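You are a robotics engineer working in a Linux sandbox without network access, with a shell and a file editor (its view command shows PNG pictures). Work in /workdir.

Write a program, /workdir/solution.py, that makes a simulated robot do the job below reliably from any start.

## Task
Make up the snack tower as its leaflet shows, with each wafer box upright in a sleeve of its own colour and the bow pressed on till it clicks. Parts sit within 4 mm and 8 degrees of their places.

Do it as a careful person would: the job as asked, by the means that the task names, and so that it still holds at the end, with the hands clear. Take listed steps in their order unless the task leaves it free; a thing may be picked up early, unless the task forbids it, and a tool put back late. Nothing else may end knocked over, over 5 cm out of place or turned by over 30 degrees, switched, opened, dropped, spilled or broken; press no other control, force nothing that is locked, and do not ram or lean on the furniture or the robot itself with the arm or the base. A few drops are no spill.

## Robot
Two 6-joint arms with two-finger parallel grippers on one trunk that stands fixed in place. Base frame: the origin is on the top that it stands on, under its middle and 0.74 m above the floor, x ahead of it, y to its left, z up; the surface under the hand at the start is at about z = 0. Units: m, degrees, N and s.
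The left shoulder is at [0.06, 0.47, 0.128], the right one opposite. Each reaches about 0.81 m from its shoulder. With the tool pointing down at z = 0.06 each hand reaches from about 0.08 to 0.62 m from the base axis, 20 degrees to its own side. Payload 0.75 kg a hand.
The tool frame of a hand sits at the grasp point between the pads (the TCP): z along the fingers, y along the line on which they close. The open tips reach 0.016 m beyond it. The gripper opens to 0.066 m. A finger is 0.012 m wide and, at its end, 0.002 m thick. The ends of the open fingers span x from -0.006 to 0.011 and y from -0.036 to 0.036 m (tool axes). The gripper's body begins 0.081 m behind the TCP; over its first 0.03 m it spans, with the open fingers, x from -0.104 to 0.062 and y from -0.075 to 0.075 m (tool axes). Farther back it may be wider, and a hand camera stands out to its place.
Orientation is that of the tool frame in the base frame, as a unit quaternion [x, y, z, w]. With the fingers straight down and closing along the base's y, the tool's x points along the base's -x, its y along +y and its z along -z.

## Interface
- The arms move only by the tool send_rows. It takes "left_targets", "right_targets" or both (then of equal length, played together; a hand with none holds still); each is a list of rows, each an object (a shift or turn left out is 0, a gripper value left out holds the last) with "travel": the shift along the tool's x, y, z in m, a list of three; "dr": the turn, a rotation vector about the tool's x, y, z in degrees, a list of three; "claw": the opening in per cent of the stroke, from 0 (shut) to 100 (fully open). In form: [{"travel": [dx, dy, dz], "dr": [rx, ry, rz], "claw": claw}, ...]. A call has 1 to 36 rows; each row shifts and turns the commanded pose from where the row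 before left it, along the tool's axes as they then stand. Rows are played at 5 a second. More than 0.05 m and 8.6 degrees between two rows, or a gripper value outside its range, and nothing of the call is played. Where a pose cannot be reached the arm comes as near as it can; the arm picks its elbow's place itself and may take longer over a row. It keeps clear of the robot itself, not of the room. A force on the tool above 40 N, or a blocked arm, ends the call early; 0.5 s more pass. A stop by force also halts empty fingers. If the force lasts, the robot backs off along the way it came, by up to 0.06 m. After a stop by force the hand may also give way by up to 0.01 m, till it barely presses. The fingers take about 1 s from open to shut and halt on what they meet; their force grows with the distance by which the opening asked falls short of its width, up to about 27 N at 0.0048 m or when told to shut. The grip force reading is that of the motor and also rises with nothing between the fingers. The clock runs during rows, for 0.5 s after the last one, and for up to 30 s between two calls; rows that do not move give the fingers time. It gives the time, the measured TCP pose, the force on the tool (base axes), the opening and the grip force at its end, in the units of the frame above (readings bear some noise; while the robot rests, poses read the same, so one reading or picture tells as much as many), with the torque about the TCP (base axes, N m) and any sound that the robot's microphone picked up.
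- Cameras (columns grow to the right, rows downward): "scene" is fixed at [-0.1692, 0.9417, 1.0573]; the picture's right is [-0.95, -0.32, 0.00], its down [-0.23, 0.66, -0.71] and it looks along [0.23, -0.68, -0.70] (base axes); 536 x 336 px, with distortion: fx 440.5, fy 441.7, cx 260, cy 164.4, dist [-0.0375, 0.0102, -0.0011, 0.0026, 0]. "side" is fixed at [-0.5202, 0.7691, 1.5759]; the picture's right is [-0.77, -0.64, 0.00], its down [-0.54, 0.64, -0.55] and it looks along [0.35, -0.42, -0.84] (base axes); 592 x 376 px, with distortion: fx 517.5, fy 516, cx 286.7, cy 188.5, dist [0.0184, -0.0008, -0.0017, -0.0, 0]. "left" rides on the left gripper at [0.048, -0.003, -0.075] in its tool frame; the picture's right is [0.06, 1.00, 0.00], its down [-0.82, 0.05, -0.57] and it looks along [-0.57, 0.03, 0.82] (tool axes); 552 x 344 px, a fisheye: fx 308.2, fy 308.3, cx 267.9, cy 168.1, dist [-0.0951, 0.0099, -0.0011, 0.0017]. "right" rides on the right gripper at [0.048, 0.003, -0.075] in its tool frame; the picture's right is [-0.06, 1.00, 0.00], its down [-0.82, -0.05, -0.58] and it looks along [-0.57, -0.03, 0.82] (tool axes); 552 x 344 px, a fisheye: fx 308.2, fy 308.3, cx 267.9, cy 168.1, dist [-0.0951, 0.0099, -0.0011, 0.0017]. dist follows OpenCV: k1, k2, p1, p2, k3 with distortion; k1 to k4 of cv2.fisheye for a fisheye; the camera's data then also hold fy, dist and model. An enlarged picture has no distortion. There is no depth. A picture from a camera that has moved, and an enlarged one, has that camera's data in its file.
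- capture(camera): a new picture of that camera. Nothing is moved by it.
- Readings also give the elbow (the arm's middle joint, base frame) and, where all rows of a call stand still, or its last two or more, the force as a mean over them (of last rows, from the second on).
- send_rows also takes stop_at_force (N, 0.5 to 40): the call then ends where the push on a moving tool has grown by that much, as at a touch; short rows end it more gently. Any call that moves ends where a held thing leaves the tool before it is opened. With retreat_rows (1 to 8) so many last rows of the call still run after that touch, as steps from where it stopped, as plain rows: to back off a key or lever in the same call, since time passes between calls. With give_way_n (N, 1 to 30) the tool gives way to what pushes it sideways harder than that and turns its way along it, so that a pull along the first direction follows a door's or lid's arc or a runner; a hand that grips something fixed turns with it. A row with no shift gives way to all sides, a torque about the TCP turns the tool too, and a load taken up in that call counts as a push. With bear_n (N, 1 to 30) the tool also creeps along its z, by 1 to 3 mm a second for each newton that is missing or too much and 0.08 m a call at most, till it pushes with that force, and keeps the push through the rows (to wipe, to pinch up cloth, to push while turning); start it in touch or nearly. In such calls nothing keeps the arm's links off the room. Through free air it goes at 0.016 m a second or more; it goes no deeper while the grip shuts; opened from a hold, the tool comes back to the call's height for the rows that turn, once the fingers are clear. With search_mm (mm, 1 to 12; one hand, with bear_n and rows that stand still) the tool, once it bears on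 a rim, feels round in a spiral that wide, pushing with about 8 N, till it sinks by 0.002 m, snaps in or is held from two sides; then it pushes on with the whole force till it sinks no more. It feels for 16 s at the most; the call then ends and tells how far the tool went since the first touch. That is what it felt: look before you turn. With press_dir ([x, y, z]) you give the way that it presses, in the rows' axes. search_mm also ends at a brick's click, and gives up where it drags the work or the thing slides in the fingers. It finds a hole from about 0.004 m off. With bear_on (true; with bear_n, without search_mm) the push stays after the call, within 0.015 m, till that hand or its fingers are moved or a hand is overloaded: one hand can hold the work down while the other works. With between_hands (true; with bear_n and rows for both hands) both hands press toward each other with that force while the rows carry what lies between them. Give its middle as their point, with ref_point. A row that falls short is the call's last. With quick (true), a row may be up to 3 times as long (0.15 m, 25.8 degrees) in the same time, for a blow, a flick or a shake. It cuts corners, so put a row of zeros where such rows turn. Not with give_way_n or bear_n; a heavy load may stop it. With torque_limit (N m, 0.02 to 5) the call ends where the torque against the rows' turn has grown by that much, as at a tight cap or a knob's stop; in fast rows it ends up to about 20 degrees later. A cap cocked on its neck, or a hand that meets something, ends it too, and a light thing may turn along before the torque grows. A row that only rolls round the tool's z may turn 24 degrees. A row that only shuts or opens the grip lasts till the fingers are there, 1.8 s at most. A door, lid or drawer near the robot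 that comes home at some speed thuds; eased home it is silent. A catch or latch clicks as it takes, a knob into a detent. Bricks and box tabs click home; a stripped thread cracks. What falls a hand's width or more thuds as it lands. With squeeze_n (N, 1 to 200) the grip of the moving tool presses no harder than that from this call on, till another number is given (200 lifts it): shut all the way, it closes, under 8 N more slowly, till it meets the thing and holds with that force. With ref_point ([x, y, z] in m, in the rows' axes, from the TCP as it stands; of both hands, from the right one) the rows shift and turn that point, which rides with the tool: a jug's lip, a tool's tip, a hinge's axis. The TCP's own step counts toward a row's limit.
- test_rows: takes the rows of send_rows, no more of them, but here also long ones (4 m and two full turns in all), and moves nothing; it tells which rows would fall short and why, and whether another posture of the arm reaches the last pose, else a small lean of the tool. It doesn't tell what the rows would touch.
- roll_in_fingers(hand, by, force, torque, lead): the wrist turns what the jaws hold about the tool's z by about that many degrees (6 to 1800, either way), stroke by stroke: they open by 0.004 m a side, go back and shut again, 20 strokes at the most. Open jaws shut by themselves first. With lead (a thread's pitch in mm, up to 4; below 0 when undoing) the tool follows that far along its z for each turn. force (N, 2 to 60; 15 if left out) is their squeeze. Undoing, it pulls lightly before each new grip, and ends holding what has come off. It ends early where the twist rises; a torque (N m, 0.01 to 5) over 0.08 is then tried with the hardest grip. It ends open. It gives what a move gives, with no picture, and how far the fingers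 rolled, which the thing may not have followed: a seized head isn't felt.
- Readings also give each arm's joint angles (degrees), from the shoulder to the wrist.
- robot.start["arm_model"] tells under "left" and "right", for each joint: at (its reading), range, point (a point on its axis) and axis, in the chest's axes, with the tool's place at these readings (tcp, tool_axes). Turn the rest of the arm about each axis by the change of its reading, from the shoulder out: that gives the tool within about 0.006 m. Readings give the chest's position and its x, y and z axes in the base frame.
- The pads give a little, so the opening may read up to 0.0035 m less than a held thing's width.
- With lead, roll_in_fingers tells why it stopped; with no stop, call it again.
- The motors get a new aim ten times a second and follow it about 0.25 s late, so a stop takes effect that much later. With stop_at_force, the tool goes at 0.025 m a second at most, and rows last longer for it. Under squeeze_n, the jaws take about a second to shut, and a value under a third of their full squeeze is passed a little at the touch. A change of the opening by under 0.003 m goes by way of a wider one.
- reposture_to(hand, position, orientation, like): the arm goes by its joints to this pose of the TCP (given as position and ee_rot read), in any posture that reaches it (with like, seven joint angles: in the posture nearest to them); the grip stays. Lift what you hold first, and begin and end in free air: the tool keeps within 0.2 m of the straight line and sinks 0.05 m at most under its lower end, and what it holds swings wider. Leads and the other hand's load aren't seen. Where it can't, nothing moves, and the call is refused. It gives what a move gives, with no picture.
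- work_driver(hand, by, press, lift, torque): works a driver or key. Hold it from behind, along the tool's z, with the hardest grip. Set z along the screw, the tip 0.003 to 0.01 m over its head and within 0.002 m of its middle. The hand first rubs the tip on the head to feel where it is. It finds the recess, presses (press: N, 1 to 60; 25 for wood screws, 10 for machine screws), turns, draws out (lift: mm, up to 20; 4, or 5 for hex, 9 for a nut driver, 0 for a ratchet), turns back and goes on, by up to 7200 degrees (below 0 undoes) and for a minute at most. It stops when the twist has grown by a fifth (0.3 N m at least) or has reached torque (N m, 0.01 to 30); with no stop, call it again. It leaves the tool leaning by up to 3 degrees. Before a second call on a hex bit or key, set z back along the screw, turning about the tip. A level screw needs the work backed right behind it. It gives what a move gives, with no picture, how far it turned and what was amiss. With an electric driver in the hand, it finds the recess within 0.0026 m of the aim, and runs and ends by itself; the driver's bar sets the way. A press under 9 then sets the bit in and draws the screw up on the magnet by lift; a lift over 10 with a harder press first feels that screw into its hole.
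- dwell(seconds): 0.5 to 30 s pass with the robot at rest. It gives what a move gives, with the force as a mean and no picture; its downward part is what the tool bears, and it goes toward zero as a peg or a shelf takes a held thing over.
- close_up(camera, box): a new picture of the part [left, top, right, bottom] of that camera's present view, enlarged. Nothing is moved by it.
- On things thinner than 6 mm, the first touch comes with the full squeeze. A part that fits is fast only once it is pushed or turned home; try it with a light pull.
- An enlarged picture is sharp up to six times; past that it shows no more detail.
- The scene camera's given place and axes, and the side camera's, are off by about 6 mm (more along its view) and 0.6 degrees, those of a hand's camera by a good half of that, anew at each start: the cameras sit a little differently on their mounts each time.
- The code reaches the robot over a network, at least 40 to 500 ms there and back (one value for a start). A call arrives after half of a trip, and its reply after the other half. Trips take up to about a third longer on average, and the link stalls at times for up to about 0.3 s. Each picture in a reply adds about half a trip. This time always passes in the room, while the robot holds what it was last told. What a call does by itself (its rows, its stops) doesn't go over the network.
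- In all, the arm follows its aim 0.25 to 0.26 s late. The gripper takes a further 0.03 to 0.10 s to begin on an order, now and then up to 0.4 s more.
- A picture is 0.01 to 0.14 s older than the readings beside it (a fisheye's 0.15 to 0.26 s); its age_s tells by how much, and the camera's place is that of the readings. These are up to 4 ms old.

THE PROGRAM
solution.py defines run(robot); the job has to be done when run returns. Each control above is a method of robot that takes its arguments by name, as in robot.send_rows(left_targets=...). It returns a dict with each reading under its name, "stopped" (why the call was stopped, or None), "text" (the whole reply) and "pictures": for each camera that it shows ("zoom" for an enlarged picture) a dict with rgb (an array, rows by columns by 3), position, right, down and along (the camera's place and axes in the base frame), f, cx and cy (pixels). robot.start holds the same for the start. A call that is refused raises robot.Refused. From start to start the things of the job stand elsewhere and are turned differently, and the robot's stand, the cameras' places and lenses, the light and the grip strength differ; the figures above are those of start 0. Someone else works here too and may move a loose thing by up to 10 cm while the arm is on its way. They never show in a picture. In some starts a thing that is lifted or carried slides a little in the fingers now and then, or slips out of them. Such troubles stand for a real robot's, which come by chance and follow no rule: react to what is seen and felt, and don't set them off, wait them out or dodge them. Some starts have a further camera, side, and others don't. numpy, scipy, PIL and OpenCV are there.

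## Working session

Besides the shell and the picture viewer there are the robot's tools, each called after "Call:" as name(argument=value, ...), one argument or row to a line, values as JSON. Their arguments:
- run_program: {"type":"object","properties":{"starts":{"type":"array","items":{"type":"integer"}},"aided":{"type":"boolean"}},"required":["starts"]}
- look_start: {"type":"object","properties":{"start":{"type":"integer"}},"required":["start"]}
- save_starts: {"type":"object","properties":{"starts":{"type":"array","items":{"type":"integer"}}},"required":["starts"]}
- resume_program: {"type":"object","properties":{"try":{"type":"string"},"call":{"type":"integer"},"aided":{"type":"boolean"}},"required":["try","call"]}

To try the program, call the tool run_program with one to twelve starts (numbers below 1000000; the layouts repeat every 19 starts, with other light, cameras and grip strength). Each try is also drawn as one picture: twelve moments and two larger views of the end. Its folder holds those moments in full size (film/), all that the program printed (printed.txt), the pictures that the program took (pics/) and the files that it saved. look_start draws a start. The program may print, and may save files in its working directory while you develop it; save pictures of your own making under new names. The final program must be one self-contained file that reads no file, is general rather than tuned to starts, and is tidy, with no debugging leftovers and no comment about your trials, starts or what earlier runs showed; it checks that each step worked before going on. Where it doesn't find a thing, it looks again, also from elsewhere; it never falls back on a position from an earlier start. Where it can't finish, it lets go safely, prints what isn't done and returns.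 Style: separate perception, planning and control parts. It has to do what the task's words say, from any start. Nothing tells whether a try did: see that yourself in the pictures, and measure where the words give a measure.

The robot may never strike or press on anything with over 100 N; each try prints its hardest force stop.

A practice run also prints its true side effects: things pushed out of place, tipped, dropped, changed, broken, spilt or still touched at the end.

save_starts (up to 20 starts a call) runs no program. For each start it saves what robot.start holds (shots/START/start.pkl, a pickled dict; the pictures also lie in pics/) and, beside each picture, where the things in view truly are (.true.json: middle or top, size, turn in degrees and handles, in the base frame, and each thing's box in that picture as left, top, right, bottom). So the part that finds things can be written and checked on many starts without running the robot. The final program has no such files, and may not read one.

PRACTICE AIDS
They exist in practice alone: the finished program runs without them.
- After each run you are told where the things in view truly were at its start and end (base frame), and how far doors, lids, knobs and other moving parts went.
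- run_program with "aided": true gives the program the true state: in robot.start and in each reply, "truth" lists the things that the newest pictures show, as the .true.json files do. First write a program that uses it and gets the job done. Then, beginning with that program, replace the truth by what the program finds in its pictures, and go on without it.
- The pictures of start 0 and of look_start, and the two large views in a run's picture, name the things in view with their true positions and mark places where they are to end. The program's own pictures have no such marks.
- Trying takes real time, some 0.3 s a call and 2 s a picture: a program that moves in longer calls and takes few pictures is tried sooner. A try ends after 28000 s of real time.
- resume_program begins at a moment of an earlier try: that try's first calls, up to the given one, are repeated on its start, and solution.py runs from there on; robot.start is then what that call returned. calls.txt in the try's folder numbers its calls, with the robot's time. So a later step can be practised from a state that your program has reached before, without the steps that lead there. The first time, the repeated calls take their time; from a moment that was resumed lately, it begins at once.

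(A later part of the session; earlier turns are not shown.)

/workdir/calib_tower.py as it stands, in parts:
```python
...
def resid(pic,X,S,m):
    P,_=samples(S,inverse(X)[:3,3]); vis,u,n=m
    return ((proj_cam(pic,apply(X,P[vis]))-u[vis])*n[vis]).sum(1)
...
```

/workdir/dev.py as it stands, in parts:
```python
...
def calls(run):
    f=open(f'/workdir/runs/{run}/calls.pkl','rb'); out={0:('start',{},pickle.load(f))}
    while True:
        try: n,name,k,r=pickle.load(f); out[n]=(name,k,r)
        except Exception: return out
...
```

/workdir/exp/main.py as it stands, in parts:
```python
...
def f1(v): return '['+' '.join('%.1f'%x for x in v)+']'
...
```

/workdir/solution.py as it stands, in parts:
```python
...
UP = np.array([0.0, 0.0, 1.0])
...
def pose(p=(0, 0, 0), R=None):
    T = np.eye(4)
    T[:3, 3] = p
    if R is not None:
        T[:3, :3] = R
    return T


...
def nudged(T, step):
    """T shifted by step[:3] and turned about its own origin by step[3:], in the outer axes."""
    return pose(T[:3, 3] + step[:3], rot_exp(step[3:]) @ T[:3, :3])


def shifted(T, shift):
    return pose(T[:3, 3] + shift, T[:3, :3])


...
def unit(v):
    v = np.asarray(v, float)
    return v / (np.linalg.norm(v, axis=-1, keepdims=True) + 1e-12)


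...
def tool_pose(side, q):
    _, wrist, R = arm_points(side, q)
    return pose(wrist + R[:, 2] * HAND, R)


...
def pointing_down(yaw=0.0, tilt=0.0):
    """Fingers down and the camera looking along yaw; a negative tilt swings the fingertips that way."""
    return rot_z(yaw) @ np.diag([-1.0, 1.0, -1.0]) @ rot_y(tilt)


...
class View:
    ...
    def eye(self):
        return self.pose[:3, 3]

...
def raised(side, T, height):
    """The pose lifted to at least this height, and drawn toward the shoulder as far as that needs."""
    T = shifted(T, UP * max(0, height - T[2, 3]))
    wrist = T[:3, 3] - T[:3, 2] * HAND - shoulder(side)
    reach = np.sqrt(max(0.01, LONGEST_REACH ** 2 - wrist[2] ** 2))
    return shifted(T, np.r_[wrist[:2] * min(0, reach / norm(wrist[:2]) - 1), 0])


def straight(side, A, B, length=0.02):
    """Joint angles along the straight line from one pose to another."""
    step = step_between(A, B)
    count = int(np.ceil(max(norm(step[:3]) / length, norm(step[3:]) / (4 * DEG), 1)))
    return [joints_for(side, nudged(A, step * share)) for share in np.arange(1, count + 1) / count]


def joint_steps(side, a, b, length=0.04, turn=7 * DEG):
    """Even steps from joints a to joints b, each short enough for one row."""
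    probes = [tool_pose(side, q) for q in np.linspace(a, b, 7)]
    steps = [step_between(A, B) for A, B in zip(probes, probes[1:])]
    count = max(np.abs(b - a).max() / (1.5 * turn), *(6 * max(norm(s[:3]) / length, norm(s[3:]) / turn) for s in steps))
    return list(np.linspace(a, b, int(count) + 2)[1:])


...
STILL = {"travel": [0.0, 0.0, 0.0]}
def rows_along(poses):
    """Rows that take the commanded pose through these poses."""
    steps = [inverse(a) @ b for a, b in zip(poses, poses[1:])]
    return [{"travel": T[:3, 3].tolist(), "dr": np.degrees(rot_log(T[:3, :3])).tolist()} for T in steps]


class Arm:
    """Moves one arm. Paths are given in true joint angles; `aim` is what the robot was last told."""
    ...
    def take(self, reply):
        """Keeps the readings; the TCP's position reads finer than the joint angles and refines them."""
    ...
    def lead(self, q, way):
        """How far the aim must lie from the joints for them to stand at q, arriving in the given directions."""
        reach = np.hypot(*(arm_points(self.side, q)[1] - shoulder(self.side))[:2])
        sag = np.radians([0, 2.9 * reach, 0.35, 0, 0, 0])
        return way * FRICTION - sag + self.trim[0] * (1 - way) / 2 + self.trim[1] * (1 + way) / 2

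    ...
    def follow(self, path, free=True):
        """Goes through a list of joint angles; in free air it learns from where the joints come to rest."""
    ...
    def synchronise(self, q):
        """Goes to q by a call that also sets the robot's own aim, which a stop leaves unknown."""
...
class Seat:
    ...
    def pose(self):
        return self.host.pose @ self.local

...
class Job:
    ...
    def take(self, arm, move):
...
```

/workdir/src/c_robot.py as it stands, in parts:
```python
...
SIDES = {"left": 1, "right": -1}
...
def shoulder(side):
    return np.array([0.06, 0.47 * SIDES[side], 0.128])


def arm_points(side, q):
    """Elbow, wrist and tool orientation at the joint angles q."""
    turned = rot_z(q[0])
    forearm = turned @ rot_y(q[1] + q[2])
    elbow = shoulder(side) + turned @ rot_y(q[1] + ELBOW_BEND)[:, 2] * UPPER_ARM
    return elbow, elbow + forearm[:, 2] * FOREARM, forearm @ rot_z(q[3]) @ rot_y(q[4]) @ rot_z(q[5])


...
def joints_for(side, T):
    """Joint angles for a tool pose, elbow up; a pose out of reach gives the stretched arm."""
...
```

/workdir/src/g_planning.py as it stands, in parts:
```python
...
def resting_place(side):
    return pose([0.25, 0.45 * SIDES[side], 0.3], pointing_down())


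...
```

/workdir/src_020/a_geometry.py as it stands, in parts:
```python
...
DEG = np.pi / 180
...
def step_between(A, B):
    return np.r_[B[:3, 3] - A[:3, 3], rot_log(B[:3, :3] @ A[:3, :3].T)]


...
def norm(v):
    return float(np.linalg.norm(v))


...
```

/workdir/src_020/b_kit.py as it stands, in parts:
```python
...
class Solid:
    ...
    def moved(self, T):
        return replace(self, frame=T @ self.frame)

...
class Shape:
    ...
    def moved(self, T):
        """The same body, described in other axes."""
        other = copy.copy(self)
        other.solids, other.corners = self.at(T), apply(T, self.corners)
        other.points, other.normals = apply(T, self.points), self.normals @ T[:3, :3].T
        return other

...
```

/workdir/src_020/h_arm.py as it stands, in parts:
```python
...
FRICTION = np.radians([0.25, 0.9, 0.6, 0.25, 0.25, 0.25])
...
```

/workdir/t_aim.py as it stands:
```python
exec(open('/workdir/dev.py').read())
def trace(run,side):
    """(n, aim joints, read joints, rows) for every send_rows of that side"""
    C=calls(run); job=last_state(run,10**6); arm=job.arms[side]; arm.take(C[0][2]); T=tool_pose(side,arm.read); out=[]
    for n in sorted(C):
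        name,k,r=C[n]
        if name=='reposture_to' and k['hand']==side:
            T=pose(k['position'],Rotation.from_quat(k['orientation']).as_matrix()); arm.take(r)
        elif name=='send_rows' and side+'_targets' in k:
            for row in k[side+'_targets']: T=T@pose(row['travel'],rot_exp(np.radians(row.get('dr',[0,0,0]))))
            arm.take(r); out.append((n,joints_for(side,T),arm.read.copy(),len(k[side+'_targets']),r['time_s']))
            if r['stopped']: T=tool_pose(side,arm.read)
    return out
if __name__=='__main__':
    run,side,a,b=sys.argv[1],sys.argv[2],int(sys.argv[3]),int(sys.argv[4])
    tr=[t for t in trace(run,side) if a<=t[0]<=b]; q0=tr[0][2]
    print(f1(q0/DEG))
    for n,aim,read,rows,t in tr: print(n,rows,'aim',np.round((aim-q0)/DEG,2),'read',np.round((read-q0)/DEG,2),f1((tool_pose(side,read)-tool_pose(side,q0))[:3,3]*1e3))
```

```bash
cd /workdir && export OMP_NUM_THREADS=1 OPENBLAS_NUM_THREADS=1 && cat > /tmp/t.py <<'EOF'
__name__='x'
exec(open('/workdir/t_aim.py').read())
from collections import Counter
for run in ('021_start68','021_start51','021_start59'):
  C=calls(run)
  for side in SIDES:
    print(run,side)
    rest=joints_for(side,resting_place(side))
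    print('  ',' '.join('%d%s'%(n,f1((aim-read)[[1,2,4]]/DEG)) for n,aim,read,rows,t in trace(run,side) if norm(read-rest)<.1 and rows>5))
  for n in C:
    for line in C[n][2].get('text','').split('\n'):
        if any(w in line for w in('short','would','reach','cannot')): print(n,list(C[n][1])[0],line[:200])
EOF
python3 /tmp/t.py
```

```text
021_start68 left
   1[-0.3 0.1 0.0] 36[-1.0 -0.1 0.4] 360[-0.5 -0.7 0.7] 392[-0.4 -1.7 0.8] 464[-0.6 -0.9 0.9] 484[-1.1 0.2 0.2] 520[-1.3 0.3 -0.0] 560[-1.2 0.1 0.2] 625[-1.1 -0.1 0.1] 645[-0.9 0.1 0.1] 669[-0.9 -0.6 -0.4] 691[-1.0 0.0 0.4]
021_start68 right
   4[-0.3 0.1 0.3] 66[-1.1 0.0 0.1] 189[-1.2 -0.8 0.3] 395[-0.9 -0.2 0.3] 461[-0.8 -0.3 0.3] 502[-1.0 -0.0 0.3] 538[-1.0 0.1 0.2] 578[-1.3 0.3 0.0] 622[-1.1 0.0 0.2] 663[-1.1 0.0 0.3] 709[-1.2 -0.2 0.3]
021_start51 left
   1[-0.6 0.1 -0.0] 38[-1.1 0.1 0.1] 161[-0.9 -1.0 0.4] 435[-1.2 -0.4 0.8] 499[-1.6 -0.1 0.7] 588[-0.5 -1.1 0.8] 622[-1.0 -0.5 -0.2] 675[-0.9 -0.7 0.0] 709[-1.0 -0.8 0.2] 794[-1.0 -0.0 0.1] 828[-1.0 -0.1 0.3] 883[-0.8 -1.0 0.5] 917[-0.9 -0.1 0.3] 1002[-0.3 -0.8 0.2] 1056[-1.2 -0.6 0.2] 1068[-1.1 0.2 0.1]
021_start51 right
   70[-1.1 0.0 0.3] 179[-1.1 -0.1 0.2] 433[-1.2 -0.7 0.0] 470[-0.8 -0.4 0.5] 498[-1.1 -0.2 0.4] 601[-0.1 -1.1 0.3] 640[-1.1 -0.0 0.3] 688[-0.7 -0.9 0.3] 729[-1.1 -0.5 0.1] 808[-0.2 -0.8 0.0] 846[-1.2 -0.6 0.2] 897[0.1 -0.6 0.0] 935[-1.0 -0.3 0.4] 982[0.2 -0.7 0.1] 1020[-1.2 -0.5 0.1] 1060[-1.4 0.1 0.1] 1074[-1.1 0.1 0.1]
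134 left_targets left hand out of reach, approached as far as the arm can: row 17 (row 17: the arm would meet the robot's body; short by 0.017 m and 3.0 degrees)
181 left_targets left hand out of reach, approached as far as the arm can: row 18 (row 18: the arm would meet the robot's body; short by 0.006 m and 1.0 degrees)
021_start59 left
   1[-0.3 0.8 -0.5] 38[-1.1 0.2 0.3] 238[-1.6 0.4 0.2] 302[-1.4 0.4 0.3] 353[-0.9 -0.6 0.5] 386[-0.8 0.0 0.3] 475[-1.2 -1.0 0.4] 508[-1.3 0.3 0.2] 607[-0.8 0.1 0.2] 664[-1.1 0.4 0.0] 674[-1.2 0.0 0.3]
021_start59 right
   4[0.2 -0.5 -0.1] 70[-1.1 0.2 -0.0] 271[-0.6 -0.3 0.5] 366[-0.5 -0.8 0.9] 404[-0.1 -0.5 -0.1] 478[-0.8 -0.2 0.5] 507[-1.4 -0.6 0.5] 629[-1.0 -0.1 0.7] 680[-0.8 0.0 0.1]
```

```bash
cd /workdir && export OMP_NUM_THREADS=1 OPENBLAS_NUM_THREADS=1 && cat > /tmp/t.py <<'EOF'
__name__='x'
exec(open('/workdir/t_aim.py').read())
for run,side,hi in (('021_start68','left',470),('021_start59','right',370)):
    C=calls(run); tr=trace(run,side); last=tr[0]; way=np.zeros(6); rows=[]
    for t in tr[1:]:
        n,aim,read,k,_=t
        d=aim-last[1]; moved=np.abs(read-last[2])>.3*DEG; way=np.sign(read-last[2]); last=t
        if n<hi and k<=4 and moved[[1,2,4]].all():
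            reach=np.hypot(*(arm_points(side,read)[1]-shoulder(side))[:2]); res=aim-read-(way*FRICTION-np.radians([0,2.9*reach,.35,0,0,0]))
            rows.append((n,reach,*res/DEG))
    rows=np.array(rows); print(run)
    for part in np.array_split(rows,10): print('  n%.0f r%.2f'%tuple(part.mean(0)[:2]),np.median(part[:,2:],0),part[:,2:].std(0))
EOF
python3 /tmp/t.py; python3 - <<'EOF'
import pickle
f=open('/workdir/runs/021_start68/calls.pkl','rb'); pickle.load(f)
while True:
    n,name,k,r=pickle.load(f)
    if n==422: print(k); print(r['text']); break
EOF
```

```text
021_start68
  n73 r0.30 [-0.26  0.1  -0.43 -0.05  0.16 -0.12] [0.28 0.36 0.13 0.28 0.15 0.18]
  n121 r0.46 [ 0.06  0.16 -0.43 -0.15  0.24  0.02] [0.24 0.78 0.29 0.24 0.23 0.11]
  n179 r0.36 [-0.32 -0.24 -0.37 -0.19  0.4  -0.03] [0.24 0.27 0.16 0.11 0.29 0.12]
  n222 r0.17 [-0.23 -0.44 -0.18 -0.27  0.35 -0.27] [0.36 0.24 0.17 0.26 0.13 0.38]
  n248 r0.21 [ 0.27 -0.31 -0.48 -0.08  0.51 -0.16] [0.33 0.19 0.13 0.18 0.1  0.48]
  n271 r0.22 [-0.02 -0.33 -0.57 -0.1   0.57  0.13] [0.31 0.19 0.16 0.17 0.09 0.68]
  n301 r0.27 [ 0.02 -0.14 -0.57  0.02  0.66  0.55] [0.24 0.28 0.31 0.2  0.11 0.3 ]
  n334 r0.33 [-0.27  0.03 -0.68  0.12  0.55  0.22] [0.05 0.47 0.56 0.25 0.32 0.45]
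  n409 r0.40 [ 0.12  0.2  -0.75 -0.34  0.61  0.34] [0.16 0.8  0.5  0.22 0.29 0.26]
  n442 r0.48 [-0.17  2.16 -1.56 -0.15  1.23 -0.08] [0.22 0.84 0.41 0.31 0.17 0.12]
021_start59
  n242 r0.40 [-0.07 -0.06 -0.02 -0.41 -0.03  0.03] [0.14 0.13 0.2  0.01 0.19 0.07]
  n244 r0.40 [-0.19 -0.11 -0.09 -0.14 -0.03  0.1 ] [0.01 0.08 0.11 0.28 0.02 0.  ]
  n280 r0.48 [ 0.3   0.31 -0.73 -0.06  0.21  0.1 ] [0.33 0.29 0.33 0.28 0.03 0.28]
  n310 r0.47 [ 0.18  0.28 -0.64 -0.04  0.36  0.39] [0.26 0.05 0.02 0.25 0.03 0.18]
  n321 r0.52 [ 0.2  -0.94  0.01  0.06 -0.14  0.15] [0.18 1.15 1.23 0.15 0.8  0.28]
  n336 r0.51 [ 0.38  0.11 -0.96 -0.    0.52  0.63] [0.18 0.1  0.2  0.12 0.05 0.  ]
  n338 r0.51 [-0.02  0.02  0.37 -0.37 -0.14  0.28] [0. 0. 0. 0. 0. 0.]
  n357 r0.43 [ 0.05  0.21 -0.48  0.22  0.18  0.11] [0. 0. 0. 0. 0. 0.]
  n358 r0.43 [ 0.07  0.    0.15  0.28 -0.15 -0.18] [0. 0. 0. 0. 0. 0.]
  n364 r0.43 [ 0.39 -0.06 -0.61 -0.26  0.59  0.38] [0. 0. 0. 0. 0. 0.]
{'left_targets': [{'travel': [0.004768071337364871, -0.0006727106979980968, 0.004443571077848263], 'dr': [0.013947621867138838, 0.012587327746795086, 0.05562763394552636]}, {'travel': [0.0, 0.0, 0.0]}]}
time_s: 799.7
left_position: [0.2107, -0.0136, 0.2272]
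left_ee_rot: [0.578, 0.808, -0.078, 0.082]
left_ft_force: [2.0, -8.3, 10.6]
left_torque: [0.15, 0.06, -0.01]
left_gripper_width: 0.0387
left_grasp_force: 13.0
left_joint angles: [72.1, 21.2, 0.0, 61.9, 1.5, 84.0, 0.9]
left_elbow: [0.1136, 0.3165, 0.387]
right_position: [0.1787, -0.1534, 0.318]
right_ee_rot: [-0.207, 0.877, 0.416, 0.125]
right_ft_force: [1.6, 2.1, 0.2]
right_torque: [-0.06, -0.04, -0.01]
right_gripper_width: 0.066
right_grasp_force: 0.0
right_joint angles: [55.7, -31.2, 0.0, 116.1, 30.6, 52.2, 19.6]
right_elbow: [0.0024, -0.5535, 0.4157]
left joints allow a turn about the tool's z of: [170.0, -170.0]
chest position: [0.0001, 0.0001, 0.128]
chest axes: [[1.0, 0.0, 0.0001], [0.0, 1.0, 0.0], [-0.0001, 0.0, 1.0]]
```

```bash
cd /workdir && export OMP_NUM_THREADS=1 OPENBLAS_NUM_THREADS=1 && python3 t_aim.py 021_start59 right 316 346;  python3 t_aim.py 021_start51 left 354 396
```

```text
[50.8 35.3 54.7 -1.7 88.5 12.6]
316 4 aim [ 0.27 -2.7   1.49 -0.04 -1.19  0.11] read [0. 0. 0. 0. 0. 0.] [0.0 0.0 0.0]
318 2 aim [ 0.19 -2.93  2.83  0.23 -2.08  0.21] read [ 0.01 -0.07  1.97  0.3  -1.49  0.  ] [-2.1 -0.7 -9.7]
319 2 aim [ 0.2  -3.19  2.96  0.23 -1.65  0.21] read [ 0.02 -0.11  2.22  0.31 -1.27  0.  ] [-3.2 -2.0 -10.7]
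320 2 aim [ 0.2  -3.43  1.98  0.23 -2.11  0.21] read [ 0.03 -0.41  2.21  0.31 -1.58  0.  ] [-2.6 -1.0 -7.9]
321 2 aim [ 0.22 -2.2   3.62  0.23 -2.86  0.21] read [ 0.   -0.52  3.13  0.3  -2.56  0.  ] [-2.4 -1.2 -11.7]
322 2 aim [ 0.19 -1.02  4.3   0.22 -3.58  0.21] read [-0.05 -0.72  3.71  0.22 -3.58  0.  ] [-0.9 -0.6 -12.8]
323 2 aim [ 0.13 -0.96  4.95  0.14 -4.3   0.21] read [-0.1  -0.74  3.88  0.2  -4.09  0.  ] [0.2 0.0 -13.5]
324 3 aim [ 0.09 -2.53  1.02  0.12 -2.11  0.21] read [-0.26 -0.66  2.41  0.22 -2.76 -0.2 ] [1.8 -0.3 -6.5]
326 2 aim [ 0.49 -4.58  4.54 -0.32 -3.47  0.68] read [-0.14 -2.41  5.52  0.02 -3.88  0.  ] [-3.4 -6.0 -7.0]
327 2 aim [ 0.63 -2.32  2.46 -0.4  -2.59  0.28] read [ 0.1  -2.26  4.01 -0.1  -3.26  0.  ] [-2.6 -2.2 -0.3]
328 2 aim [ 0.67 -2.07  2.38 -0.24 -2.44  0.28] read [ 0.19 -1.85  3.72 -0.1  -3.06  0.1 ] [-2.9 -1.4 -2.5]
329 2 aim [ 0.48 -2.01  3.78 -0.25 -2.38  0.38] read [ 0.24 -1.48  3.81 -0.18 -2.55  0.1 ] [-4.4 -2.9 -6.5]
330 2 aim [ 0.26 -4.23  3.09 -0.33 -3.02  0.38] read [ 0.26 -1.45  3.8  -0.28 -2.97  0.4 ] [-3.3 -1.8 -6.6]
331 2 aim [ 0.52 -2.99  4.43 -0.42 -3.77  0.68] read [ 0.23 -1.53  4.9  -0.29 -3.89  0.4 ] [-3.6 -2.7 -11.7]
332 2 aim [ 0.49 -1.79  5.09 -0.43 -4.48  0.68] read [ 0.24 -1.56  5.52 -0.39 -4.95  0.5 ] [-2.6 -1.8 -14.6]
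333 2 aim [ 0.5  -1.72  5.73 -0.53 -5.19  0.78] read [ 0.17 -1.63  5.89 -0.41 -5.8   0.5 ] [-1.1 -1.0 -15.8]
334 2 aim [ 0.44 -1.64  6.35 -0.55 -5.65  0.78] read [ 0.19 -1.63  5.99 -0.5  -5.99  0.5 ] [-0.8 -0.9 -16.3]
335 3 aim [ 0.46 -4.43  2.25 -0.65 -3.1   0.78] read [ 0.15 -2.05  3.96 -0.52 -3.82  0.4 ] [-0.4 -1.1 -1.8]
337 2 aim [ 0.75 -5.12  5.2  -0.38 -4.15  0.68] read [ 0.29 -2.94  6.11 -0.5  -4.47  0.3 ] [-5.1 -4.8 -5.2]
338 2 aim [ 0.55 -2.87  3.76 -0.61 -3.65  0.58] read [ 0.32 -2.3   4.34 -0.49 -3.76  0.3 ] [-2.7 -1.4 -1.6]
339 2 aim [ 0.58 -4.94  4.9  -0.6  -4.    0.58] read [ 0.31 -2.34  4.51 -0.5  -3.77  0.3 ] [-3.0 -1.9 -2.1]
340 2 aim [ 0.57 -5.01  5.23 -0.6  -4.13  0.58] read [ 0.3  -2.44  5.11 -0.5  -3.88  0.3 ] [-4.1 -3.4 -4.5]
341 2 aim [ 0.56 -3.95  5.8  -0.6  -4.71  0.58] read [ 0.3  -2.45  5.89 -0.5  -4.48  0.3 ] [-4.6 -4.1 -8.5]
342 2 aim [ 0.55 -3.96  6.42 -0.61 -5.39  0.58] read [ 0.29 -2.47  5.94 -0.5  -4.53  0.3 ] [-4.6 -4.1 -8.6]
343 2 aim [ 0.55 -2.75  7.02 -0.61 -6.06  0.58] read [ 0.3  -2.35  7.03 -0.5  -5.95  0.3 ] [-4.2 -3.5 -15.3]
344 2 aim [ 0.56 -2.67  7.61 -0.61 -6.73  0.58] read [ 0.28 -2.29  7.23 -0.61 -6.58  0.3 ] [-2.9 -2.7 -16.8]
345 2 aim [ 0.54 -2.59  8.19 -0.71 -7.39  0.58] read [ 0.28 -2.32  7.58 -0.67 -7.52  0.3 ] [-1.5 -1.4 -18.2]
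346 3 aim [ 0.54 -3.98  4.04 -0.77 -4.5   0.58] read [ 0.38 -2.23  5.12 -0.81 -5.06  0.4 ] [-1.3 -0.4 -6.2]
[-73.5 44.5 37.2 12.1 94.6 108.4]
354 7 aim [-0.1   1.5  -3.5   0.74  1.69 -0.04] read [0. 0. 0. 0. 0. 0.] [0.0 0.0 0.0]
356 3 aim [ 0.53  0.62 -1.13 -0.03 -0.44  0.36] read [ 0.33 -0.03  1.55 -0.68 -1.85  0.4 ] [1.6 -1.7 -8.1]
357 2 aim [ 0.95  1.43 -1.88  0.48  0.2   0.69] read [ 0.75 -0.    1.77 -0.41 -1.84  0.7 ] [6.1 0.7 -9.4]
358 2 aim [ 1.19  2.08 -2.06  0.32  0.39  0.87] read [ 0.9   0.46  1.47 -0.3  -1.51  1.  ] [7.8 1.6 -12.3]
359 2 aim [ 1.36  2.08 -2.06  0.06  0.39  0.34] read [ 1.15  1.42 -0.06 -0.51 -0.43  0.8 ] [9.5 1.6 -13.9]
360 2 aim [ 1.42  2.08 -1.33  0.23 -0.15  0.14] read [ 1.27  1.43  0.64 -0.5  -1.02  0.7 ] [10.7 2.0 -17.6]
361 2 aim [ 0.82  2.08 -2.06  0.24  0.22  0.92] read [ 0.87  1.43  1.04 -0.5  -1.42  0.9 ] [7.1 0.3 -19.7]
362 2 aim [ 1.42  2.08 -2.06  0.24  0.39  0.3 ] read [ 1.06  1.44  1.04 -0.31 -1.33  0.5 ] [9.4 1.5 -19.7]
363 2 aim [ 1.52  2.08 -2.06  0.07  0.39  1.02] read [ 1.38  1.43  0.71 -0.6  -0.86  0.9 ] [11.2 3.1 -18.1]
365 2 aim [ 0.96  2.1  -2.22  0.18  0.52  0.36] read [ 1.09  1.46  0.66 -0.5  -0.83  0.8 ] [8.8 2.0 -18.1]
366 2 aim [ 1.58  2.1  -2.22 -0.08  0.17  0.26] read [ 1.29  1.45  0.96 -0.7  -1.62  0.5 ] [10.6 0.7 -19.6]
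367 2 aim [ 1.62  2.1  -2.22  0.08  0.52  1.13] read [ 1.46  1.46  0.92 -0.71 -1.17  0.9 ] [11.7 2.8 -19.6]
368 2 aim [ 0.36  2.1  -2.22  0.07  0.52  0.42] read [ 0.41  1.45  0.25 -0.59 -0.63  0.6 ] [2.4 -1.0 -15.9]
369 2 aim [ 1.69  2.1  -2.22  0.19  0.34  1.23] read [ 1.44  1.48  0.64 -0.52 -1.16  1.1 ] [12.4 2.2 -18.1]
370 2 aim [ 0.79  2.1  -2.22 -0.07  0.48  0.63] read [ 0.98  1.44  0.82 -1.   -1.16  0.9 ] [6.5 0.5 -19.0]
371 2 aim [ 1.7   2.1  -2.22  0.3   0.52  0.43] read [ 1.55  1.46  1.14 -0.81 -1.25  0.7 ] [12.1 3.3 -20.8]
372 2 aim [ 0.96  2.1  -2.22  0.08  0.52  1.24] read [ 1.08  1.45  1.13 -0.8  -1.16  1.  ] [7.7 1.9 -20.6]
373 2 aim [ 1.07 -0.27  1.38  0.09 -1.25  0.56] read [ 1.06  0.24  3.76 -0.81 -2.72  0.9 ] [6.9 4.0 -22.6]
374 2 aim [ 1.06  1.45  1.14  0.09 -1.72  0.46] read [ 1.01  0.18  3.88 -0.69 -3.02  0.8 ] [7.0 3.3 -22.5]
375 2 aim [ 1.    0.78 -0.13  0.2  -0.04  0.36] read [ 0.99  0.22  2.71 -0.6  -1.56  0.7 ] [6.6 4.9 -16.8]
377 2 aim [ 1.8   2.21 -2.46 -0.47  0.7   1.57] read [ 1.63  1.38 -0.05 -1.09 -0.45  1.5 ] [12.1 2.7 -13.9]
378 2 aim [ 1.23  2.21 -2.46 -0.23  0.52  1.03] read [ 1.32  1.35  0.03 -1.09 -0.86  1.1 ] [9.7 0.4 -14.0]
379 2 aim [ 1.77  2.21 -2.46 -0.23  0.65  0.63] read [ 1.61  1.37  0.26 -1.09 -1.04  1.1 ] [12.3 1.5 -15.4]
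380 2 aim [ 1.31  2.21 -2.46 -0.23  0.7   0.63] read [ 1.49  1.38  0.28 -1.1  -1.01  0.9 ] [11.1 1.2 -15.6]
381 2 aim [ 1.5  -0.32  0.64 -0.24 -1.16  0.43] read [ 1.44  0.9   2.54 -0.92 -2.28  0.8 ] [10.6 3.3 -22.7]
382 2 aim [ 1.44  0.29  1.19 -0.06 -2.03  0.33] read [ 1.38  0.46  3.46 -0.8  -3.23  0.6 ] [10.6 2.6 -23.1]
383 2 aim [ 1.38  1.18  2.11 -0.43 -2.88  0.13] read [ 1.31  0.25  3.94 -0.69 -3.94  0.4 ] [10.7 1.5 -23.4]
384 2 aim [ 1.7   1.07  3.62 -0.43 -3.7  -0.07] read [ 1.35 -0.53  5.44 -0.81 -5.15  0.4 ] [10.5 1.8 -23.7]
385 3 aim [ 1.35  0.06  1.26  0.04 -1.99 -0.07] read [ 1.35 -0.46  4.02 -0.81 -3.56  0.3 ] [10.2 3.1 -17.0]
392 2 aim [ 1.36 -0.07  3.44 -0.3  -3.65  0.96] read [ 1.35 -0.43  4.83 -1.01 -4.37  1.  ] [9.7 2.5 -21.7]
393 2 aim [ 1.36 -1.02  2.24 -0.15 -3.38  0.49] read [ 1.35 -0.43  3.97 -0.91 -4.12  1.  ] [10.5 0.9 -17.0]
394 2 aim [ 1.36 -1.02  4.23 -0.05 -4.23  0.49] read [ 1.36 -0.55  5.42 -0.91 -4.97  1.  ] [10.2 2.4 -23.5]
395 2 aim [ 1.37 -1.15  5.17 -0.04 -5.06  0.49] read [ 1.33 -1.17  6.61 -0.78 -5.87  0.8 ] [10.1 2.9 -23.6]
396 2 aim [ 1.33 -0.43  6.07  0.08 -5.86  0.29] read [ 1.27 -1.47  7.22 -0.6  -6.46  0.7 ] [10.2 2.7 -23.7]
```

```bash
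cd /workdir && cat > exp/sysid.py <<'EOF'

import pickle
def run(robot):
    sounds=set(); arms={s:Arm(robot,s,sounds) for s in SIDES}; log=[]
    for a in arms.values():
        a.follow(joint_steps(a.side,a.read,joints_for(a.side,raised(a.side,a.tool,.3))))
        a.follow(joint_steps(a.side,a.read,joints_for(a.side,resting_place(a.side))))
    a=arms['left']; a.synchronise(a.read)
    T=pose([.25,-.02,.2],pointing_down(-70*DEG,-10*DEG)); q0=joints_for('left',T)
    a.follow(joint_steps('left',a.read,joints_for('left',raised('left',T,.28)))); a.follow(straight('left',a.tool,T)); a.synchronise(q0+a.lead(q0,np.zeros(6)))
    def go(aim,waits):
        r=robot.send_rows(left_targets=rows_along([tool_pose('left',a.aim),tool_pose('left',aim)])); a.aim=aim; a.take(r); log.append((r['time_s'],aim.copy(),a.read.copy(),r['left_joint angles']))
        for w in waits:
            r=robot.dwell(seconds=w); a.take(r); log.append((r['time_s'],aim.copy(),a.read.copy(),r['left_joint angles']))
    mid=a.aim.copy(); go(mid,[1,2])
    for j,steps in ((4,[.1]*8+[-.1]*14+[1,-1,.6,-.6]),(0,[.1]*7+[-.1]*12+[1,-1,.6,-.6]),(2,[.2]*8+[-.2]*14+[2,-2,1.5,-1.5]),(1,[.25]*7+[-.25]*14+[2.5,-2.5])):
        for s in steps: go(a.aim+np.eye(6)[j]*s*DEG,[.5,2] if abs(s)>.5 else [1])
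        go(mid,[1])
    pickle.dump(log,open('log.pkl','wb'))
    a.follow(joint_steps('left',a.read,joints_for('left',raised('left',T,.28))))
EOF
cp solution.py /tmp/sol021.py; cp -r src src_021; cat src/[a-y]_*.py exp/sysid.py > solution.py
```

```text
(no output)
```

Call:
run_program(
  starts=[4],
)

```text
start 4: the program ran to its end; ended at 336 s after 230 calls; force stops 0; side effects: none; picture: runs/022_start4/film.png
truly, at the start (base frame, m): tower base middle [0.188, -0.007, 0.073], turned -103.0 degrees; wafer box middle [0.257, 0.269, 0.057], turned -155.0 degrees; wafer box middle [0.351, -0.008, 0.057], turned 99.0 degrees; wafer box middle [0.162, 0.157, 0.057], turned 80.0 degrees; wafer box middle [0.338, 0.22, 0.057], turned 58.0 degrees; wafer box middle [0.396, -0.117, 0.057], turned -154.0 degrees; wafer box middle [0.446, 0.175, 0.057], turned 79.0 degrees; upper tier middle [0.364, -0.26, 0.046], turned -90.0 degrees; sweet tube middle [0.078, -0.18, 0.038], turned 117.0 degrees; sweet tube middle [0.076, -0.269, 0.038], turned -66.0 degrees; sweet tube middle [0.415, -0.066, 0.047], turned -68.0 degrees; sweet tube middle [0.118, -0.359, 0.038], turned -166.0 degrees; ribbon bow middle [0.267, 0.155, 0.033], turned 12.0 degrees; tower kit board middle [0.309, -0.035, 0.011], turned -90.0 degrees; tower leaflet middle [0.579, -0.026, 0.133], turned -91.0 degrees; yellow duster middle [0.365, 0.435, 0.014]
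truly, at the end (base frame, m): tower base middle [0.188, -0.007, 0.073], turned -103.0 degrees; wafer box middle [0.257, 0.269, 0.057], turned -155.0 degrees; wafer box middle [0.351, -0.008, 0.057], turned 99.0 degrees; wafer box middle [0.162, 0.157, 0.057], turned 80.0 degrees; wafer box middle [0.338, 0.22, 0.057], turned 58.0 degrees; wafer box middle [0.396, -0.117, 0.057], turned -154.0 degrees; wafer box middle [0.446, 0.175, 0.057], turned 79.0 degrees; upper tier middle [0.364, -0.26, 0.046], turned -90.0 degrees; sweet tube middle [0.078, -0.18, 0.038], turned 117.0 degrees; sweet tube middle [0.076, -0.269, 0.038], turned -66.0 degrees; sweet tube middle [0.415, -0.066, 0.047], turned -68.0 degrees; sweet tube middle [0.118, -0.359, 0.038], turned -166.0 degrees; ribbon bow middle [0.267, 0.155, 0.033], turned 12.0 degrees; tower kit board middle [0.309, -0.035, 0.011], turned -90.0 degrees; red dishcloth middle [0.398, -0.514, 0.019]; tower leaflet middle [0.579, -0.026, 0.133], turned -91.0 degrees
```

```bash
cd /workdir && python3 - <<'EOF'
import pickle,numpy as np,glob
L=pickle.load(open(sorted(glob.glob('runs/*_start4/log.pkl'))[-1],'rb')); D=180/np.pi
a0,r0=L[0][1],L[0][2]; print(np.round(r0*D,1),np.round((a0-r0)*D,2))
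last=a0; line=''; j=4; pr=r0
for t,a,r,raw in L:
    if np.abs(a-last).max()>1e-9:
        print(line); j=np.abs(a-last).argmax(); line='j%d aim %5.2f:'%(j,(a-a0)[j]*D); last=a
    line+=' %5.2f'%((r-r0)[j]*D)
    o=(r-pr)*D; o[j]=0; pr=r
    if np.abs(o).max()>.12: line+='(j%d %.2f)'%(np.abs(o).argmax(),o[np.abs(o).argmax()])
print(line)
EOF
```

```text
[-68.5  27.7  56.6  -0.2  86.    1.6] [-0.16 -1.28 -0.81 -0.02  0.02 -0.38]
  0.00  0.00  0.01
j4 aim  0.10: -0.00 -0.04
j4 aim  0.20: -0.04 -0.03
j4 aim  0.30: -0.03 -0.07
j4 aim  0.40:  0.84(j2 -0.39)  0.87(j2 -0.17)
j4 aim  0.50:  0.89  0.91
j4 aim  0.60:  0.88  0.91
j4 aim  0.70:  0.92  0.91
j4 aim  0.80:  0.92  0.90
j4 aim  0.70:  0.92  0.91
j4 aim  0.60:  0.91  0.91
j4 aim  0.50:  0.92  0.99
j4 aim  0.40:  0.98  0.97
j4 aim  0.30:  0.96  0.99
j4 aim  0.20:  0.32(j2 0.22)  0.31
j4 aim  0.10:  0.31  0.27
j4 aim  0.00:  0.27  0.25
j4 aim -0.10:  0.25  0.25
j4 aim -0.20:  0.29  0.27
j4 aim -0.30:  0.29  0.29
j4 aim -0.40:  0.20  0.16
j4 aim -0.50:  0.11  0.13
j4 aim -0.60:  0.15  0.20
j4 aim  0.40:  0.19(j2 0.28)  0.18  0.17
j4 aim -0.60:  0.12  0.07  0.11(j2 -0.15)
j4 aim  0.00:  0.09(j5 -0.60)  0.07  0.10
j4 aim -0.60:  0.08  0.09  0.01
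j4 aim  0.00: -0.01  0.02
j0 aim  0.10: -0.18 -0.17
j0 aim  0.20: -0.07 -0.07
j0 aim  0.30:  0.01(j5 0.20)  0.04
j0 aim  0.40:  0.14  0.17
j0 aim  0.50:  0.24  0.25
j0 aim  0.60:  0.30  0.31
j0 aim  0.70:  0.48  0.50
j0 aim  0.60:  0.50  0.50
j0 aim  0.50:  0.50  0.49
j0 aim  0.40:  0.28(j5 -0.20)  0.27
j0 aim  0.30:  0.23  0.19
j0 aim  0.20:  0.05  0.03
j0 aim  0.10: -0.06 -0.11
j0 aim  0.00: -0.11 -0.12
j0 aim -0.10: -0.18 -0.17
j0 aim -0.20: -0.32(j5 -0.20) -0.32
j0 aim -0.30: -0.35(j4 -0.39) -0.32
j0 aim -0.40: -0.33 -0.36
j0 aim -0.50: -0.44 -0.46
j0 aim  0.50:  0.07(j2 0.40)  0.07  0.08
j0 aim -0.50: -0.51 -0.55 -0.55
j0 aim  0.10: -0.21(j3 -0.12) -0.19 -0.16
j0 aim -0.50: -0.54(j4 0.19) -0.57 -0.59
j0 aim  0.00: -0.44 -0.41
j2 aim  0.20: -0.09 -0.01
j2 aim  0.40: -0.01  0.01
j2 aim  0.60:  0.32  0.41
j2 aim  0.80:  0.50(j4 0.12)  0.47
j2 aim  1.00:  0.61  0.75
j2 aim  1.20:  0.80  0.71
j2 aim  1.40:  0.68  0.76
j2 aim  1.60:  0.83  0.87
j2 aim  1.40:  1.00  0.91
j2 aim  1.20:  0.82  0.79
j2 aim  1.00:  0.78  0.70
j2 aim  0.80:  0.39  0.32
j2 aim  0.60:  0.30  0.28
j2 aim  0.40:  0.23  0.16
j2 aim  0.20:  0.08(j4 -0.27)  0.06
j2 aim  0.00:  0.01 -0.04
j2 aim -0.20: -0.08(j4 -0.33) -0.00
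j2 aim -0.40:  0.00 -0.07
j2 aim -0.60: -0.32(j4 0.24) -0.60
j2 aim -0.80: -0.98 -0.88(j4 -0.19)
j2 aim -1.00: -0.87 -0.93
j2 aim -1.20: -1.30(j4 0.25) -1.47
j2 aim  0.80: -0.15(j4 -0.19) -0.10 -0.10
j2 aim -1.20: -1.40 -1.55 -1.69
j2 aim  0.30: -0.49(j4 -0.31) -0.45 -0.37
j2 aim -1.20: -1.37(j4 0.21) -1.38 -1.43
j2 aim  0.00: -0.00(j4 -0.37) -0.01
j1 aim  0.25: -0.19 -0.20
j1 aim  0.50: -0.19 -0.18
j1 aim  0.75: -0.16(j4 -0.36) -0.16
j1 aim  1.00:  0.23(j4 0.73)  0.23
j1 aim  1.25:  0.27(j4 -0.42)  0.29
j1 aim  1.50:  0.44(j4 0.21)  0.63(j4 0.21)
j1 aim  1.75:  0.72  0.78
j1 aim  1.50:  0.81  0.82
j1 aim  1.25:  0.85(j4 0.12)  0.86
j1 aim  1.00:  0.87  0.89
j1 aim  0.75:  0.88  0.88
j1 aim  0.50:  0.86(j4 -0.29)  0.81(j2 0.13)
j1 aim  0.25:  0.83  0.80
j1 aim  0.00:  0.80(j4 0.31)  0.77
j1 aim -0.25:  0.75  0.68
j1 aim -0.50:  0.69(j4 0.35)  0.62
j1 aim -0.75:  0.63  0.61
j1 aim -1.00:  0.54  0.52
j1 aim -1.25:  0.34(j3 0.31)  0.22
j1 aim -1.50:  0.22(j4 0.22)  0.17(j4 -0.24)
j1 aim -1.75:  0.10  0.05
j1 aim  0.75:  0.06  0.04(j2 0.18)  0.10
j1 aim -1.75: -0.49(j2 0.23) -0.66(j2 0.17) -0.77(j2 0.12)
j1 aim  0.00: -0.77 -0.75
```

```bash
cd /workdir && export OMP_NUM_THREADS=1 OPENBLAS_NUM_THREADS=1 && cat > /tmp/t.py <<'EOF'
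__name__='x'
exec(open('/workdir/t_aim.py').read())
def jac(side,q):
    T=tool_pose(side,q); return np.array([step_between(T,tool_pose(side,q+d))/1e-5 for d in 1e-5*np.eye(6)]).T
run,side='021_start51','left'; C=calls(run)
for n,aim,read,k,t in trace(run,side):
    if 354<=n<=372:
        r=C[n][2]; tau=jac(side,read).T@np.r_[r[side+'_ft_force'],r[side+'_torque']]
        print(n,'aim-read',np.round((aim-read)/DEG,2),'tau',np.round(tau,2),r[side+'_joint angles'])
for run,side in(('021_start51','left'),('021_start58','left'),('021_start60','right')):
    C=calls(run); tr=trace(run,side); X=[];Y=[]
    for a,b in zip(tr,tr[1:]):
        if b[3]<=3 and b[0]==a[0]+1:
            tau=[jac(side,t[2]).T@np.r_[C[t[0]][2][side+'_ft_force'],C[t[0]][2][side+'_torque']] for t in(a,b)]
            X.append(((b[1]-b[2])-(a[1]-a[2]))/DEG); Y.append(tau[1]-tau[0])
    X,Y=np.array(X),np.array(Y); print(run,len(X))
    for j in range(6):
        k=X[:,j]@Y[:,j]/(X[:,j]@X[:,j]); print('  j',j,'Nm/deg %.2f corr %.2f resid(deg) %.2f sd x %.2f'%(k,np.corrcoef(X[:,j],Y[:,j])[0,1],np.std(Y[:,j]-k*X[:,j])/abs(k),X[:,j].std()))
EOF
python3 /tmp/t.py; python3 - <<'EOF'
import pickle,numpy as np,glob
L=pickle.load(open('/workdir/runs/022_start4/log.pkl','rb')); D=180/np.pi
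for t,a,r,raw in L[7:14]+L[-62:-44]: print(t,np.round((a-L[0][1])*D,2),np.round((r-L[0][2])*D,2),raw)
EOF
```

```text
354 aim-read [-0.1   1.5  -3.5   0.74  1.69 -0.04] tau [ 0.36  0.93  2.46 -0.1   2.35  0.05] [73.5, 44.5, 0.0, 37.1, -12.1, 94.5, -108.4]
356 aim-read [ 0.19  0.65 -2.68  0.66  1.41 -0.04] tau [-0.8  -1.16 -1.66 -0.11 -1.17 -0.01] [73.2, 44.5, 0.0, 38.7, -11.4, 92.7, -108.8]
357 aim-read [ 0.2   1.43 -3.65  0.9   2.03 -0.01] tau [ 0.45  1.88  2.78 -0.15  2.06  0.02] [72.7, 44.5, 0.0, 38.9, -11.7, 92.7, -109.1]
358 aim-read [ 0.29  1.62 -3.53  0.62  1.91 -0.13] tau [ 0.12  1.08  1.86 -0.19  1.57  0.03] [72.6, 45.0, 0.0, 38.6, -11.8, 93.0, -109.4]
359 aim-read [ 0.21  0.66 -2.    0.57  0.82 -0.46] tau [ 0.48  1.63  3.29 -0.06  2.91  0.03] [72.3, 46.0, 0.0, 37.1, -11.6, 94.1, -109.2]
360 aim-read [ 0.15  0.66 -1.98  0.74  0.87 -0.56] tau [-0.82 -1.47 -1.48 -0.1  -0.78  0.02] [72.2, 46.0, 0.0, 37.8, -11.6, 93.5, -109.1]
361 aim-read [-0.05  0.65 -3.11  0.75  1.64  0.02] tau [-0.17 -0.07 -0.34 -0.11 -0.34 -0.  ] [72.6, 46.0, 0.0, 38.2, -11.6, 93.1, -109.3]
362 aim-read [ 0.36  0.64 -3.1   0.55  1.73 -0.2 ] tau [-0.13  0.16  0.21 -0.15  0.07  0.  ] [72.4, 46.0, 0.0, 38.2, -11.8, 93.2, -108.9]
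363 aim-read [ 0.13  0.65 -2.77  0.67  1.26  0.12] tau [ 0.1   0.18  0.48 -0.04  0.48  0.  ] [72.1, 46.0, 0.0, 37.9, -11.5, 93.7, -109.3]
365 aim-read [-0.12  0.64 -2.87  0.68  1.35 -0.44] tau [ 0.67  1.26  2.35 -0.03  1.96  0.02] [72.4, 46.0, 0.0, 37.8, -11.6, 93.7, -109.2]
366 aim-read [ 0.29  0.65 -3.17  0.62  1.79 -0.24] tau [-0.67 -1.28 -2.09 -0.09 -1.63  0.03] [72.2, 46.0, 0.0, 38.1, -11.4, 92.9, -108.9]
367 aim-read [ 0.16  0.64 -3.14  0.79  1.69  0.23] tau [0.54 1.75 2.19 0.05 1.45 0.01] [72.0, 46.0, 0.0, 38.1, -11.4, 93.4, -109.3]
368 aim-read [-0.05  0.65 -2.46  0.67  1.15 -0.18] tau [ 0.51  1.01  1.65 -0.03  1.37  0.01] [73.1, 46.0, 0.0, 37.4, -11.5, 93.9, -109.0]
369 aim-read [ 0.25  0.62 -2.85  0.71  1.5   0.13] tau [-0.86 -0.94 -1.74 -0.2  -1.43  0.  ] [72.0, 46.0, 0.0, 37.8, -11.6, 93.4, -109.5]
370 aim-read [-0.19  0.66 -3.03  0.93  1.64 -0.27] tau [-0.25 -0.13 -0.34 -0.07 -0.34  0.03] [72.5, 46.0, 0.0, 38.0, -11.1, 93.4, -109.3]
371 aim-read [ 0.15  0.64 -3.36  1.11  1.76 -0.27] tau [-0.43  0.58  0.16 -0.23 -0.19  0.  ] [71.9, 46.0, 0.0, 38.3, -11.3, 93.3, -109.1]
372 aim-read [-0.12  0.65 -3.34  0.88  1.68  0.24] tau [ 0.81  1.28  1.95  0.09  1.48 -0.06] [72.4, 46.0, 0.0, 38.3, -11.3, 93.4, -109.4]
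021_start51 202
  j 0 Nm/deg -0.74 corr -0.27 resid(deg) 0.69 sd x 0.20
  j 1 Nm/deg -0.01 corr -0.01 resid(deg) 126.13 sd x 0.74
  j 2 Nm/deg -3.40 corr -0.62 resid(deg) 0.58 sd x 0.46
  j 3 Nm/deg -0.28 corr -0.21 resid(deg) 0.82 sd x 0.18
  j 4 Nm/deg -1.45 corr -0.25 resid(deg) 1.14 sd x 0.29
  j 5 Nm/deg -0.01 corr -0.11 resid(deg) 2.41 sd x 0.27
021_start58 133
  j 0 Nm/deg 0.17 corr 0.05 resid(deg) 2.33 sd x 0.12
  j 1 Nm/deg -0.60 corr -0.32 resid(deg) 2.02 sd x 0.68
  j 2 Nm/deg -1.90 corr -0.33 resid(deg) 0.86 sd x 0.30
  j 3 Nm/deg -0.34 corr -0.23 resid(deg) 0.74 sd x 0.18
  j 4 Nm/deg -0.28 corr -0.08 resid(deg) 3.74 sd x 0.27
  j 5 Nm/deg -0.06 corr -0.42 resid(deg) 0.50 sd x 0.23
021_start60 104
  j 0 Nm/deg 0.07 corr 0.02 resid(deg) 5.77 sd x 0.10
  j 1 Nm/deg -0.84 corr -0.41 resid(deg) 1.19 sd x 0.54
  j 2 Nm/deg -2.16 corr -0.50 resid(deg) 0.56 sd x 0.33
  j 3 Nm/deg -0.38 corr -0.31 resid(deg) 0.46 sd x 0.15
  j 4 Nm/deg -0.06 corr -0.02 resid(deg) 13.63 sd x 0.26
  j 5 Nm/deg -0.02 corr -0.11 resid(deg) 2.11 sd x 0.23
29.8 [0.  0.  0.  0.  0.3 0. ] [-0.11 -0.05 -0.2  -0.   -0.03  0.  ] [68.6, 27.7, 0.0, 56.4, 0.2, 85.9, -1.6]
31.5 [0.  0.  0.  0.  0.3 0. ] [-0.13 -0.08 -0.16 -0.01 -0.07  0.  ] [68.6, 27.7, 0.0, 56.4, 0.2, 85.8, -1.6]
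32.5 [0.  0.  0.  0.  0.4 0. ] [-0.12 -0.08 -0.55 -0.01  0.84 -0.1 ] [68.6, 27.7, 0.0, 56.0, 0.2, 86.7, -1.5]
34.2 [0.  0.  0.  0.  0.4 0. ] [-0.13 -0.08 -0.72 -0.01  0.87 -0.1 ] [68.6, 27.7, 0.0, 55.9, 0.2, 86.8, -1.5]
35.2 [0.  0.  0.  0.  0.5 0. ] [-0.12 -0.06 -0.79 -0.01  0.89 -0.1 ] [68.6, 27.7, 0.0, 55.8, 0.2, 86.8, -1.5]
37.0 [0.  0.  0.  0.  0.5 0. ] [-0.13 -0.05 -0.86 -0.01  0.91 -0.1 ] [68.6, 27.7, 0.0, 55.7, 0.2, 86.8, -1.5]
37.9 [0.  0.  0.  0.  0.6 0. ] [-0.14 -0.04 -0.89 -0.01  0.88 -0.1 ] [68.6, 27.7, 0.0, 55.7, 0.2, 86.8, -1.5]
246.0 [0.  0.  0.8 0.  0.  0. ] [-0.09 -0.21 -0.1  -0.1   0.11 -0.3 ] [68.6, 27.6, 0.0, 56.5, 0.3, 86.0, -1.3]
247.0 [ 0.   0.  -1.2  0.   0.   0. ] [-0.14 -0.26 -1.4  -0.01  0.18 -0.3 ] [68.6, 27.5, 0.0, 55.2, 0.2, 86.1, -1.3]
248.2 [ 0.   0.  -1.2  0.   0.   0. ] [-0.17 -0.23 -1.55  0.01  0.17 -0.3 ] [68.7, 27.6, 0.0, 55.1, 0.2, 86.1, -1.3]
251.0 [ 0.   0.  -1.2  0.   0.   0. ] [-0.17 -0.21 -1.69  0.01  0.22 -0.3 ] [68.7, 27.6, 0.0, 54.9, 0.2, 86.1, -1.3]
251.9 [0.  0.  0.3 0.  0.  0. ] [-0.18 -0.19 -0.49  0.01 -0.1  -0.3 ] [68.7, 27.6, 0.0, 56.1, 0.2, 85.8, -1.3]
253.2 [0.  0.  0.3 0.  0.  0. ] [-0.19 -0.18 -0.45  0.   -0.06 -0.3 ] [68.7, 27.6, 0.0, 56.1, 0.2, 85.8, -1.3]
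255.9 [0.  0.  0.3 0.  0.  0. ] [-0.21 -0.19 -0.37 -0.   -0.08 -0.3 ] [68.7, 27.6, 0.0, 56.2, 0.2, 85.8, -1.3]
257.0 [ 0.   0.  -1.2  0.   0.   0. ] [-0.19 -0.2  -1.37  0.    0.13 -0.3 ] [68.7, 27.6, 0.0, 55.2, 0.2, 86.0, -1.3]
258.3 [ 0.   0.  -1.2  0.   0.   0. ] [-0.2  -0.2  -1.38  0.    0.02 -0.3 ] [68.7, 27.6, 0.0, 55.2, 0.2, 85.9, -1.3]
261.1 [ 0.   0.  -1.2  0.   0.   0. ] [-0.21 -0.19 -1.43 -0.   -0.03 -0.3 ] [68.7, 27.6, 0.0, 55.2, 0.2, 85.9, -1.3]
262.2 [0. 0. 0. 0. 0. 0.] [-0.18 -0.19 -0.   -0.09 -0.41 -0.3 ] [68.7, 27.6, 0.0, 56.6, 0.3, 85.5, -1.3]
264.0 [0. 0. 0. 0. 0. 0.] [-0.17 -0.19 -0.01 -0.09 -0.31 -0.3 ] [68.7, 27.6, 0.0, 56.6, 0.3, 85.6, -1.3]
264.9 [0.   0.25 0.   0.   0.   0.  ] [-0.17 -0.19  0.01 -0.09 -0.3  -0.3 ] [68.7, 27.6, 0.0, 56.6, 0.3, 85.6, -1.3]
266.7 [0.   0.25 0.   0.   0.   0.  ] [-0.18 -0.2   0.08 -0.09 -0.32 -0.3 ] [68.7, 27.6, 0.0, 56.7, 0.3, 85.6, -1.3]
267.7 [0.  0.5 0.  0.  0.  0. ] [-0.17 -0.19  0.11 -0.09 -0.29 -0.3 ] [68.7, 27.6, 0.0, 56.7, 0.3, 85.6, -1.3]
269.4 [0.  0.5 0.  0.  0.  0. ] [-0.16 -0.18  0.06 -0.09 -0.25 -0.3 ] [68.7, 27.6, 0.0, 56.7, 0.3, 85.7, -1.3]
270.4 [0.   0.75 0.   0.   0.   0.  ] [-0.18 -0.16  0.32 -0.09 -0.6  -0.3 ] [68.7, 27.6, 0.0, 56.9, 0.3, 85.3, -1.3]
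272.1 [0.   0.75 0.   0.   0.   0.  ] [-0.18 -0.16  0.39 -0.09 -0.63 -0.3 ] [68.7, 27.6, 0.0, 57.0, 0.3, 85.3, -1.3]
```

```bash
cd /workdir && cat > exp/sysid2.py <<'EOF'

import pickle
def run(robot):
    sounds=set(); arms={s:Arm(robot,s,sounds) for s in SIDES}; log=[]
    for a in arms.values():
        a.follow(joint_steps(a.side,a.read,joints_for(a.side,raised(a.side,a.tool,.3))))
        a.follow(joint_steps(a.side,a.read,joints_for(a.side,resting_place(a.side))))
    a=arms['left']; a.synchronise(a.read)
    T=pose([.25,-.02,.2],pointing_down(-70*DEG,-10*DEG)); q0=joints_for('left',T)
    a.follow(joint_steps('left',a.read,joints_for('left',raised('left',T,.28)))); a.follow(straight('left',a.tool,T)); a.synchronise(q0+a.lead(q0,np.zeros(6)))
    cur=[tool_pose('left',a.aim)]; T0=cur[0]
    def go(tag,T):
        r=robot.send_rows(left_targets=rows_along([cur[0],T])+[STILL]); cur[0]=T; a.take(r); log.append((tag,T,a.read.copy(),r['left_ft_force'],r['left_torque'],r['left_elbow']))
    rad=unit((T[:3,3]-shoulder('left'))*[1,1,0]); side=np.cross(UP,rad)
    for k in range(5): go('still',T0)
    for s in [1]*12+[-1]*18+[1]*6: go('radial',shifted(cur[0],rad*s*.0006))
    for s in [1]*14+[-1]*22+[1]*8: go('pitch',nudged(cur[0],np.r_[0,0,0,side*s*.1*DEG]))
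    for s in [-1]*12+[1]*20+[-1]*8: go('vertical',shifted(cur[0],UP*s*.002))
    pickle.dump(log,open('log.pkl','wb'))
    a.aim=joints_for('left',cur[0]); a.follow(joint_steps('left',a.read,joints_for('left',raised('left',T,.28))))
EOF
cat src/[a-y]_*.py exp/sysid2.py > solution.py
```

```text
(no output)
```

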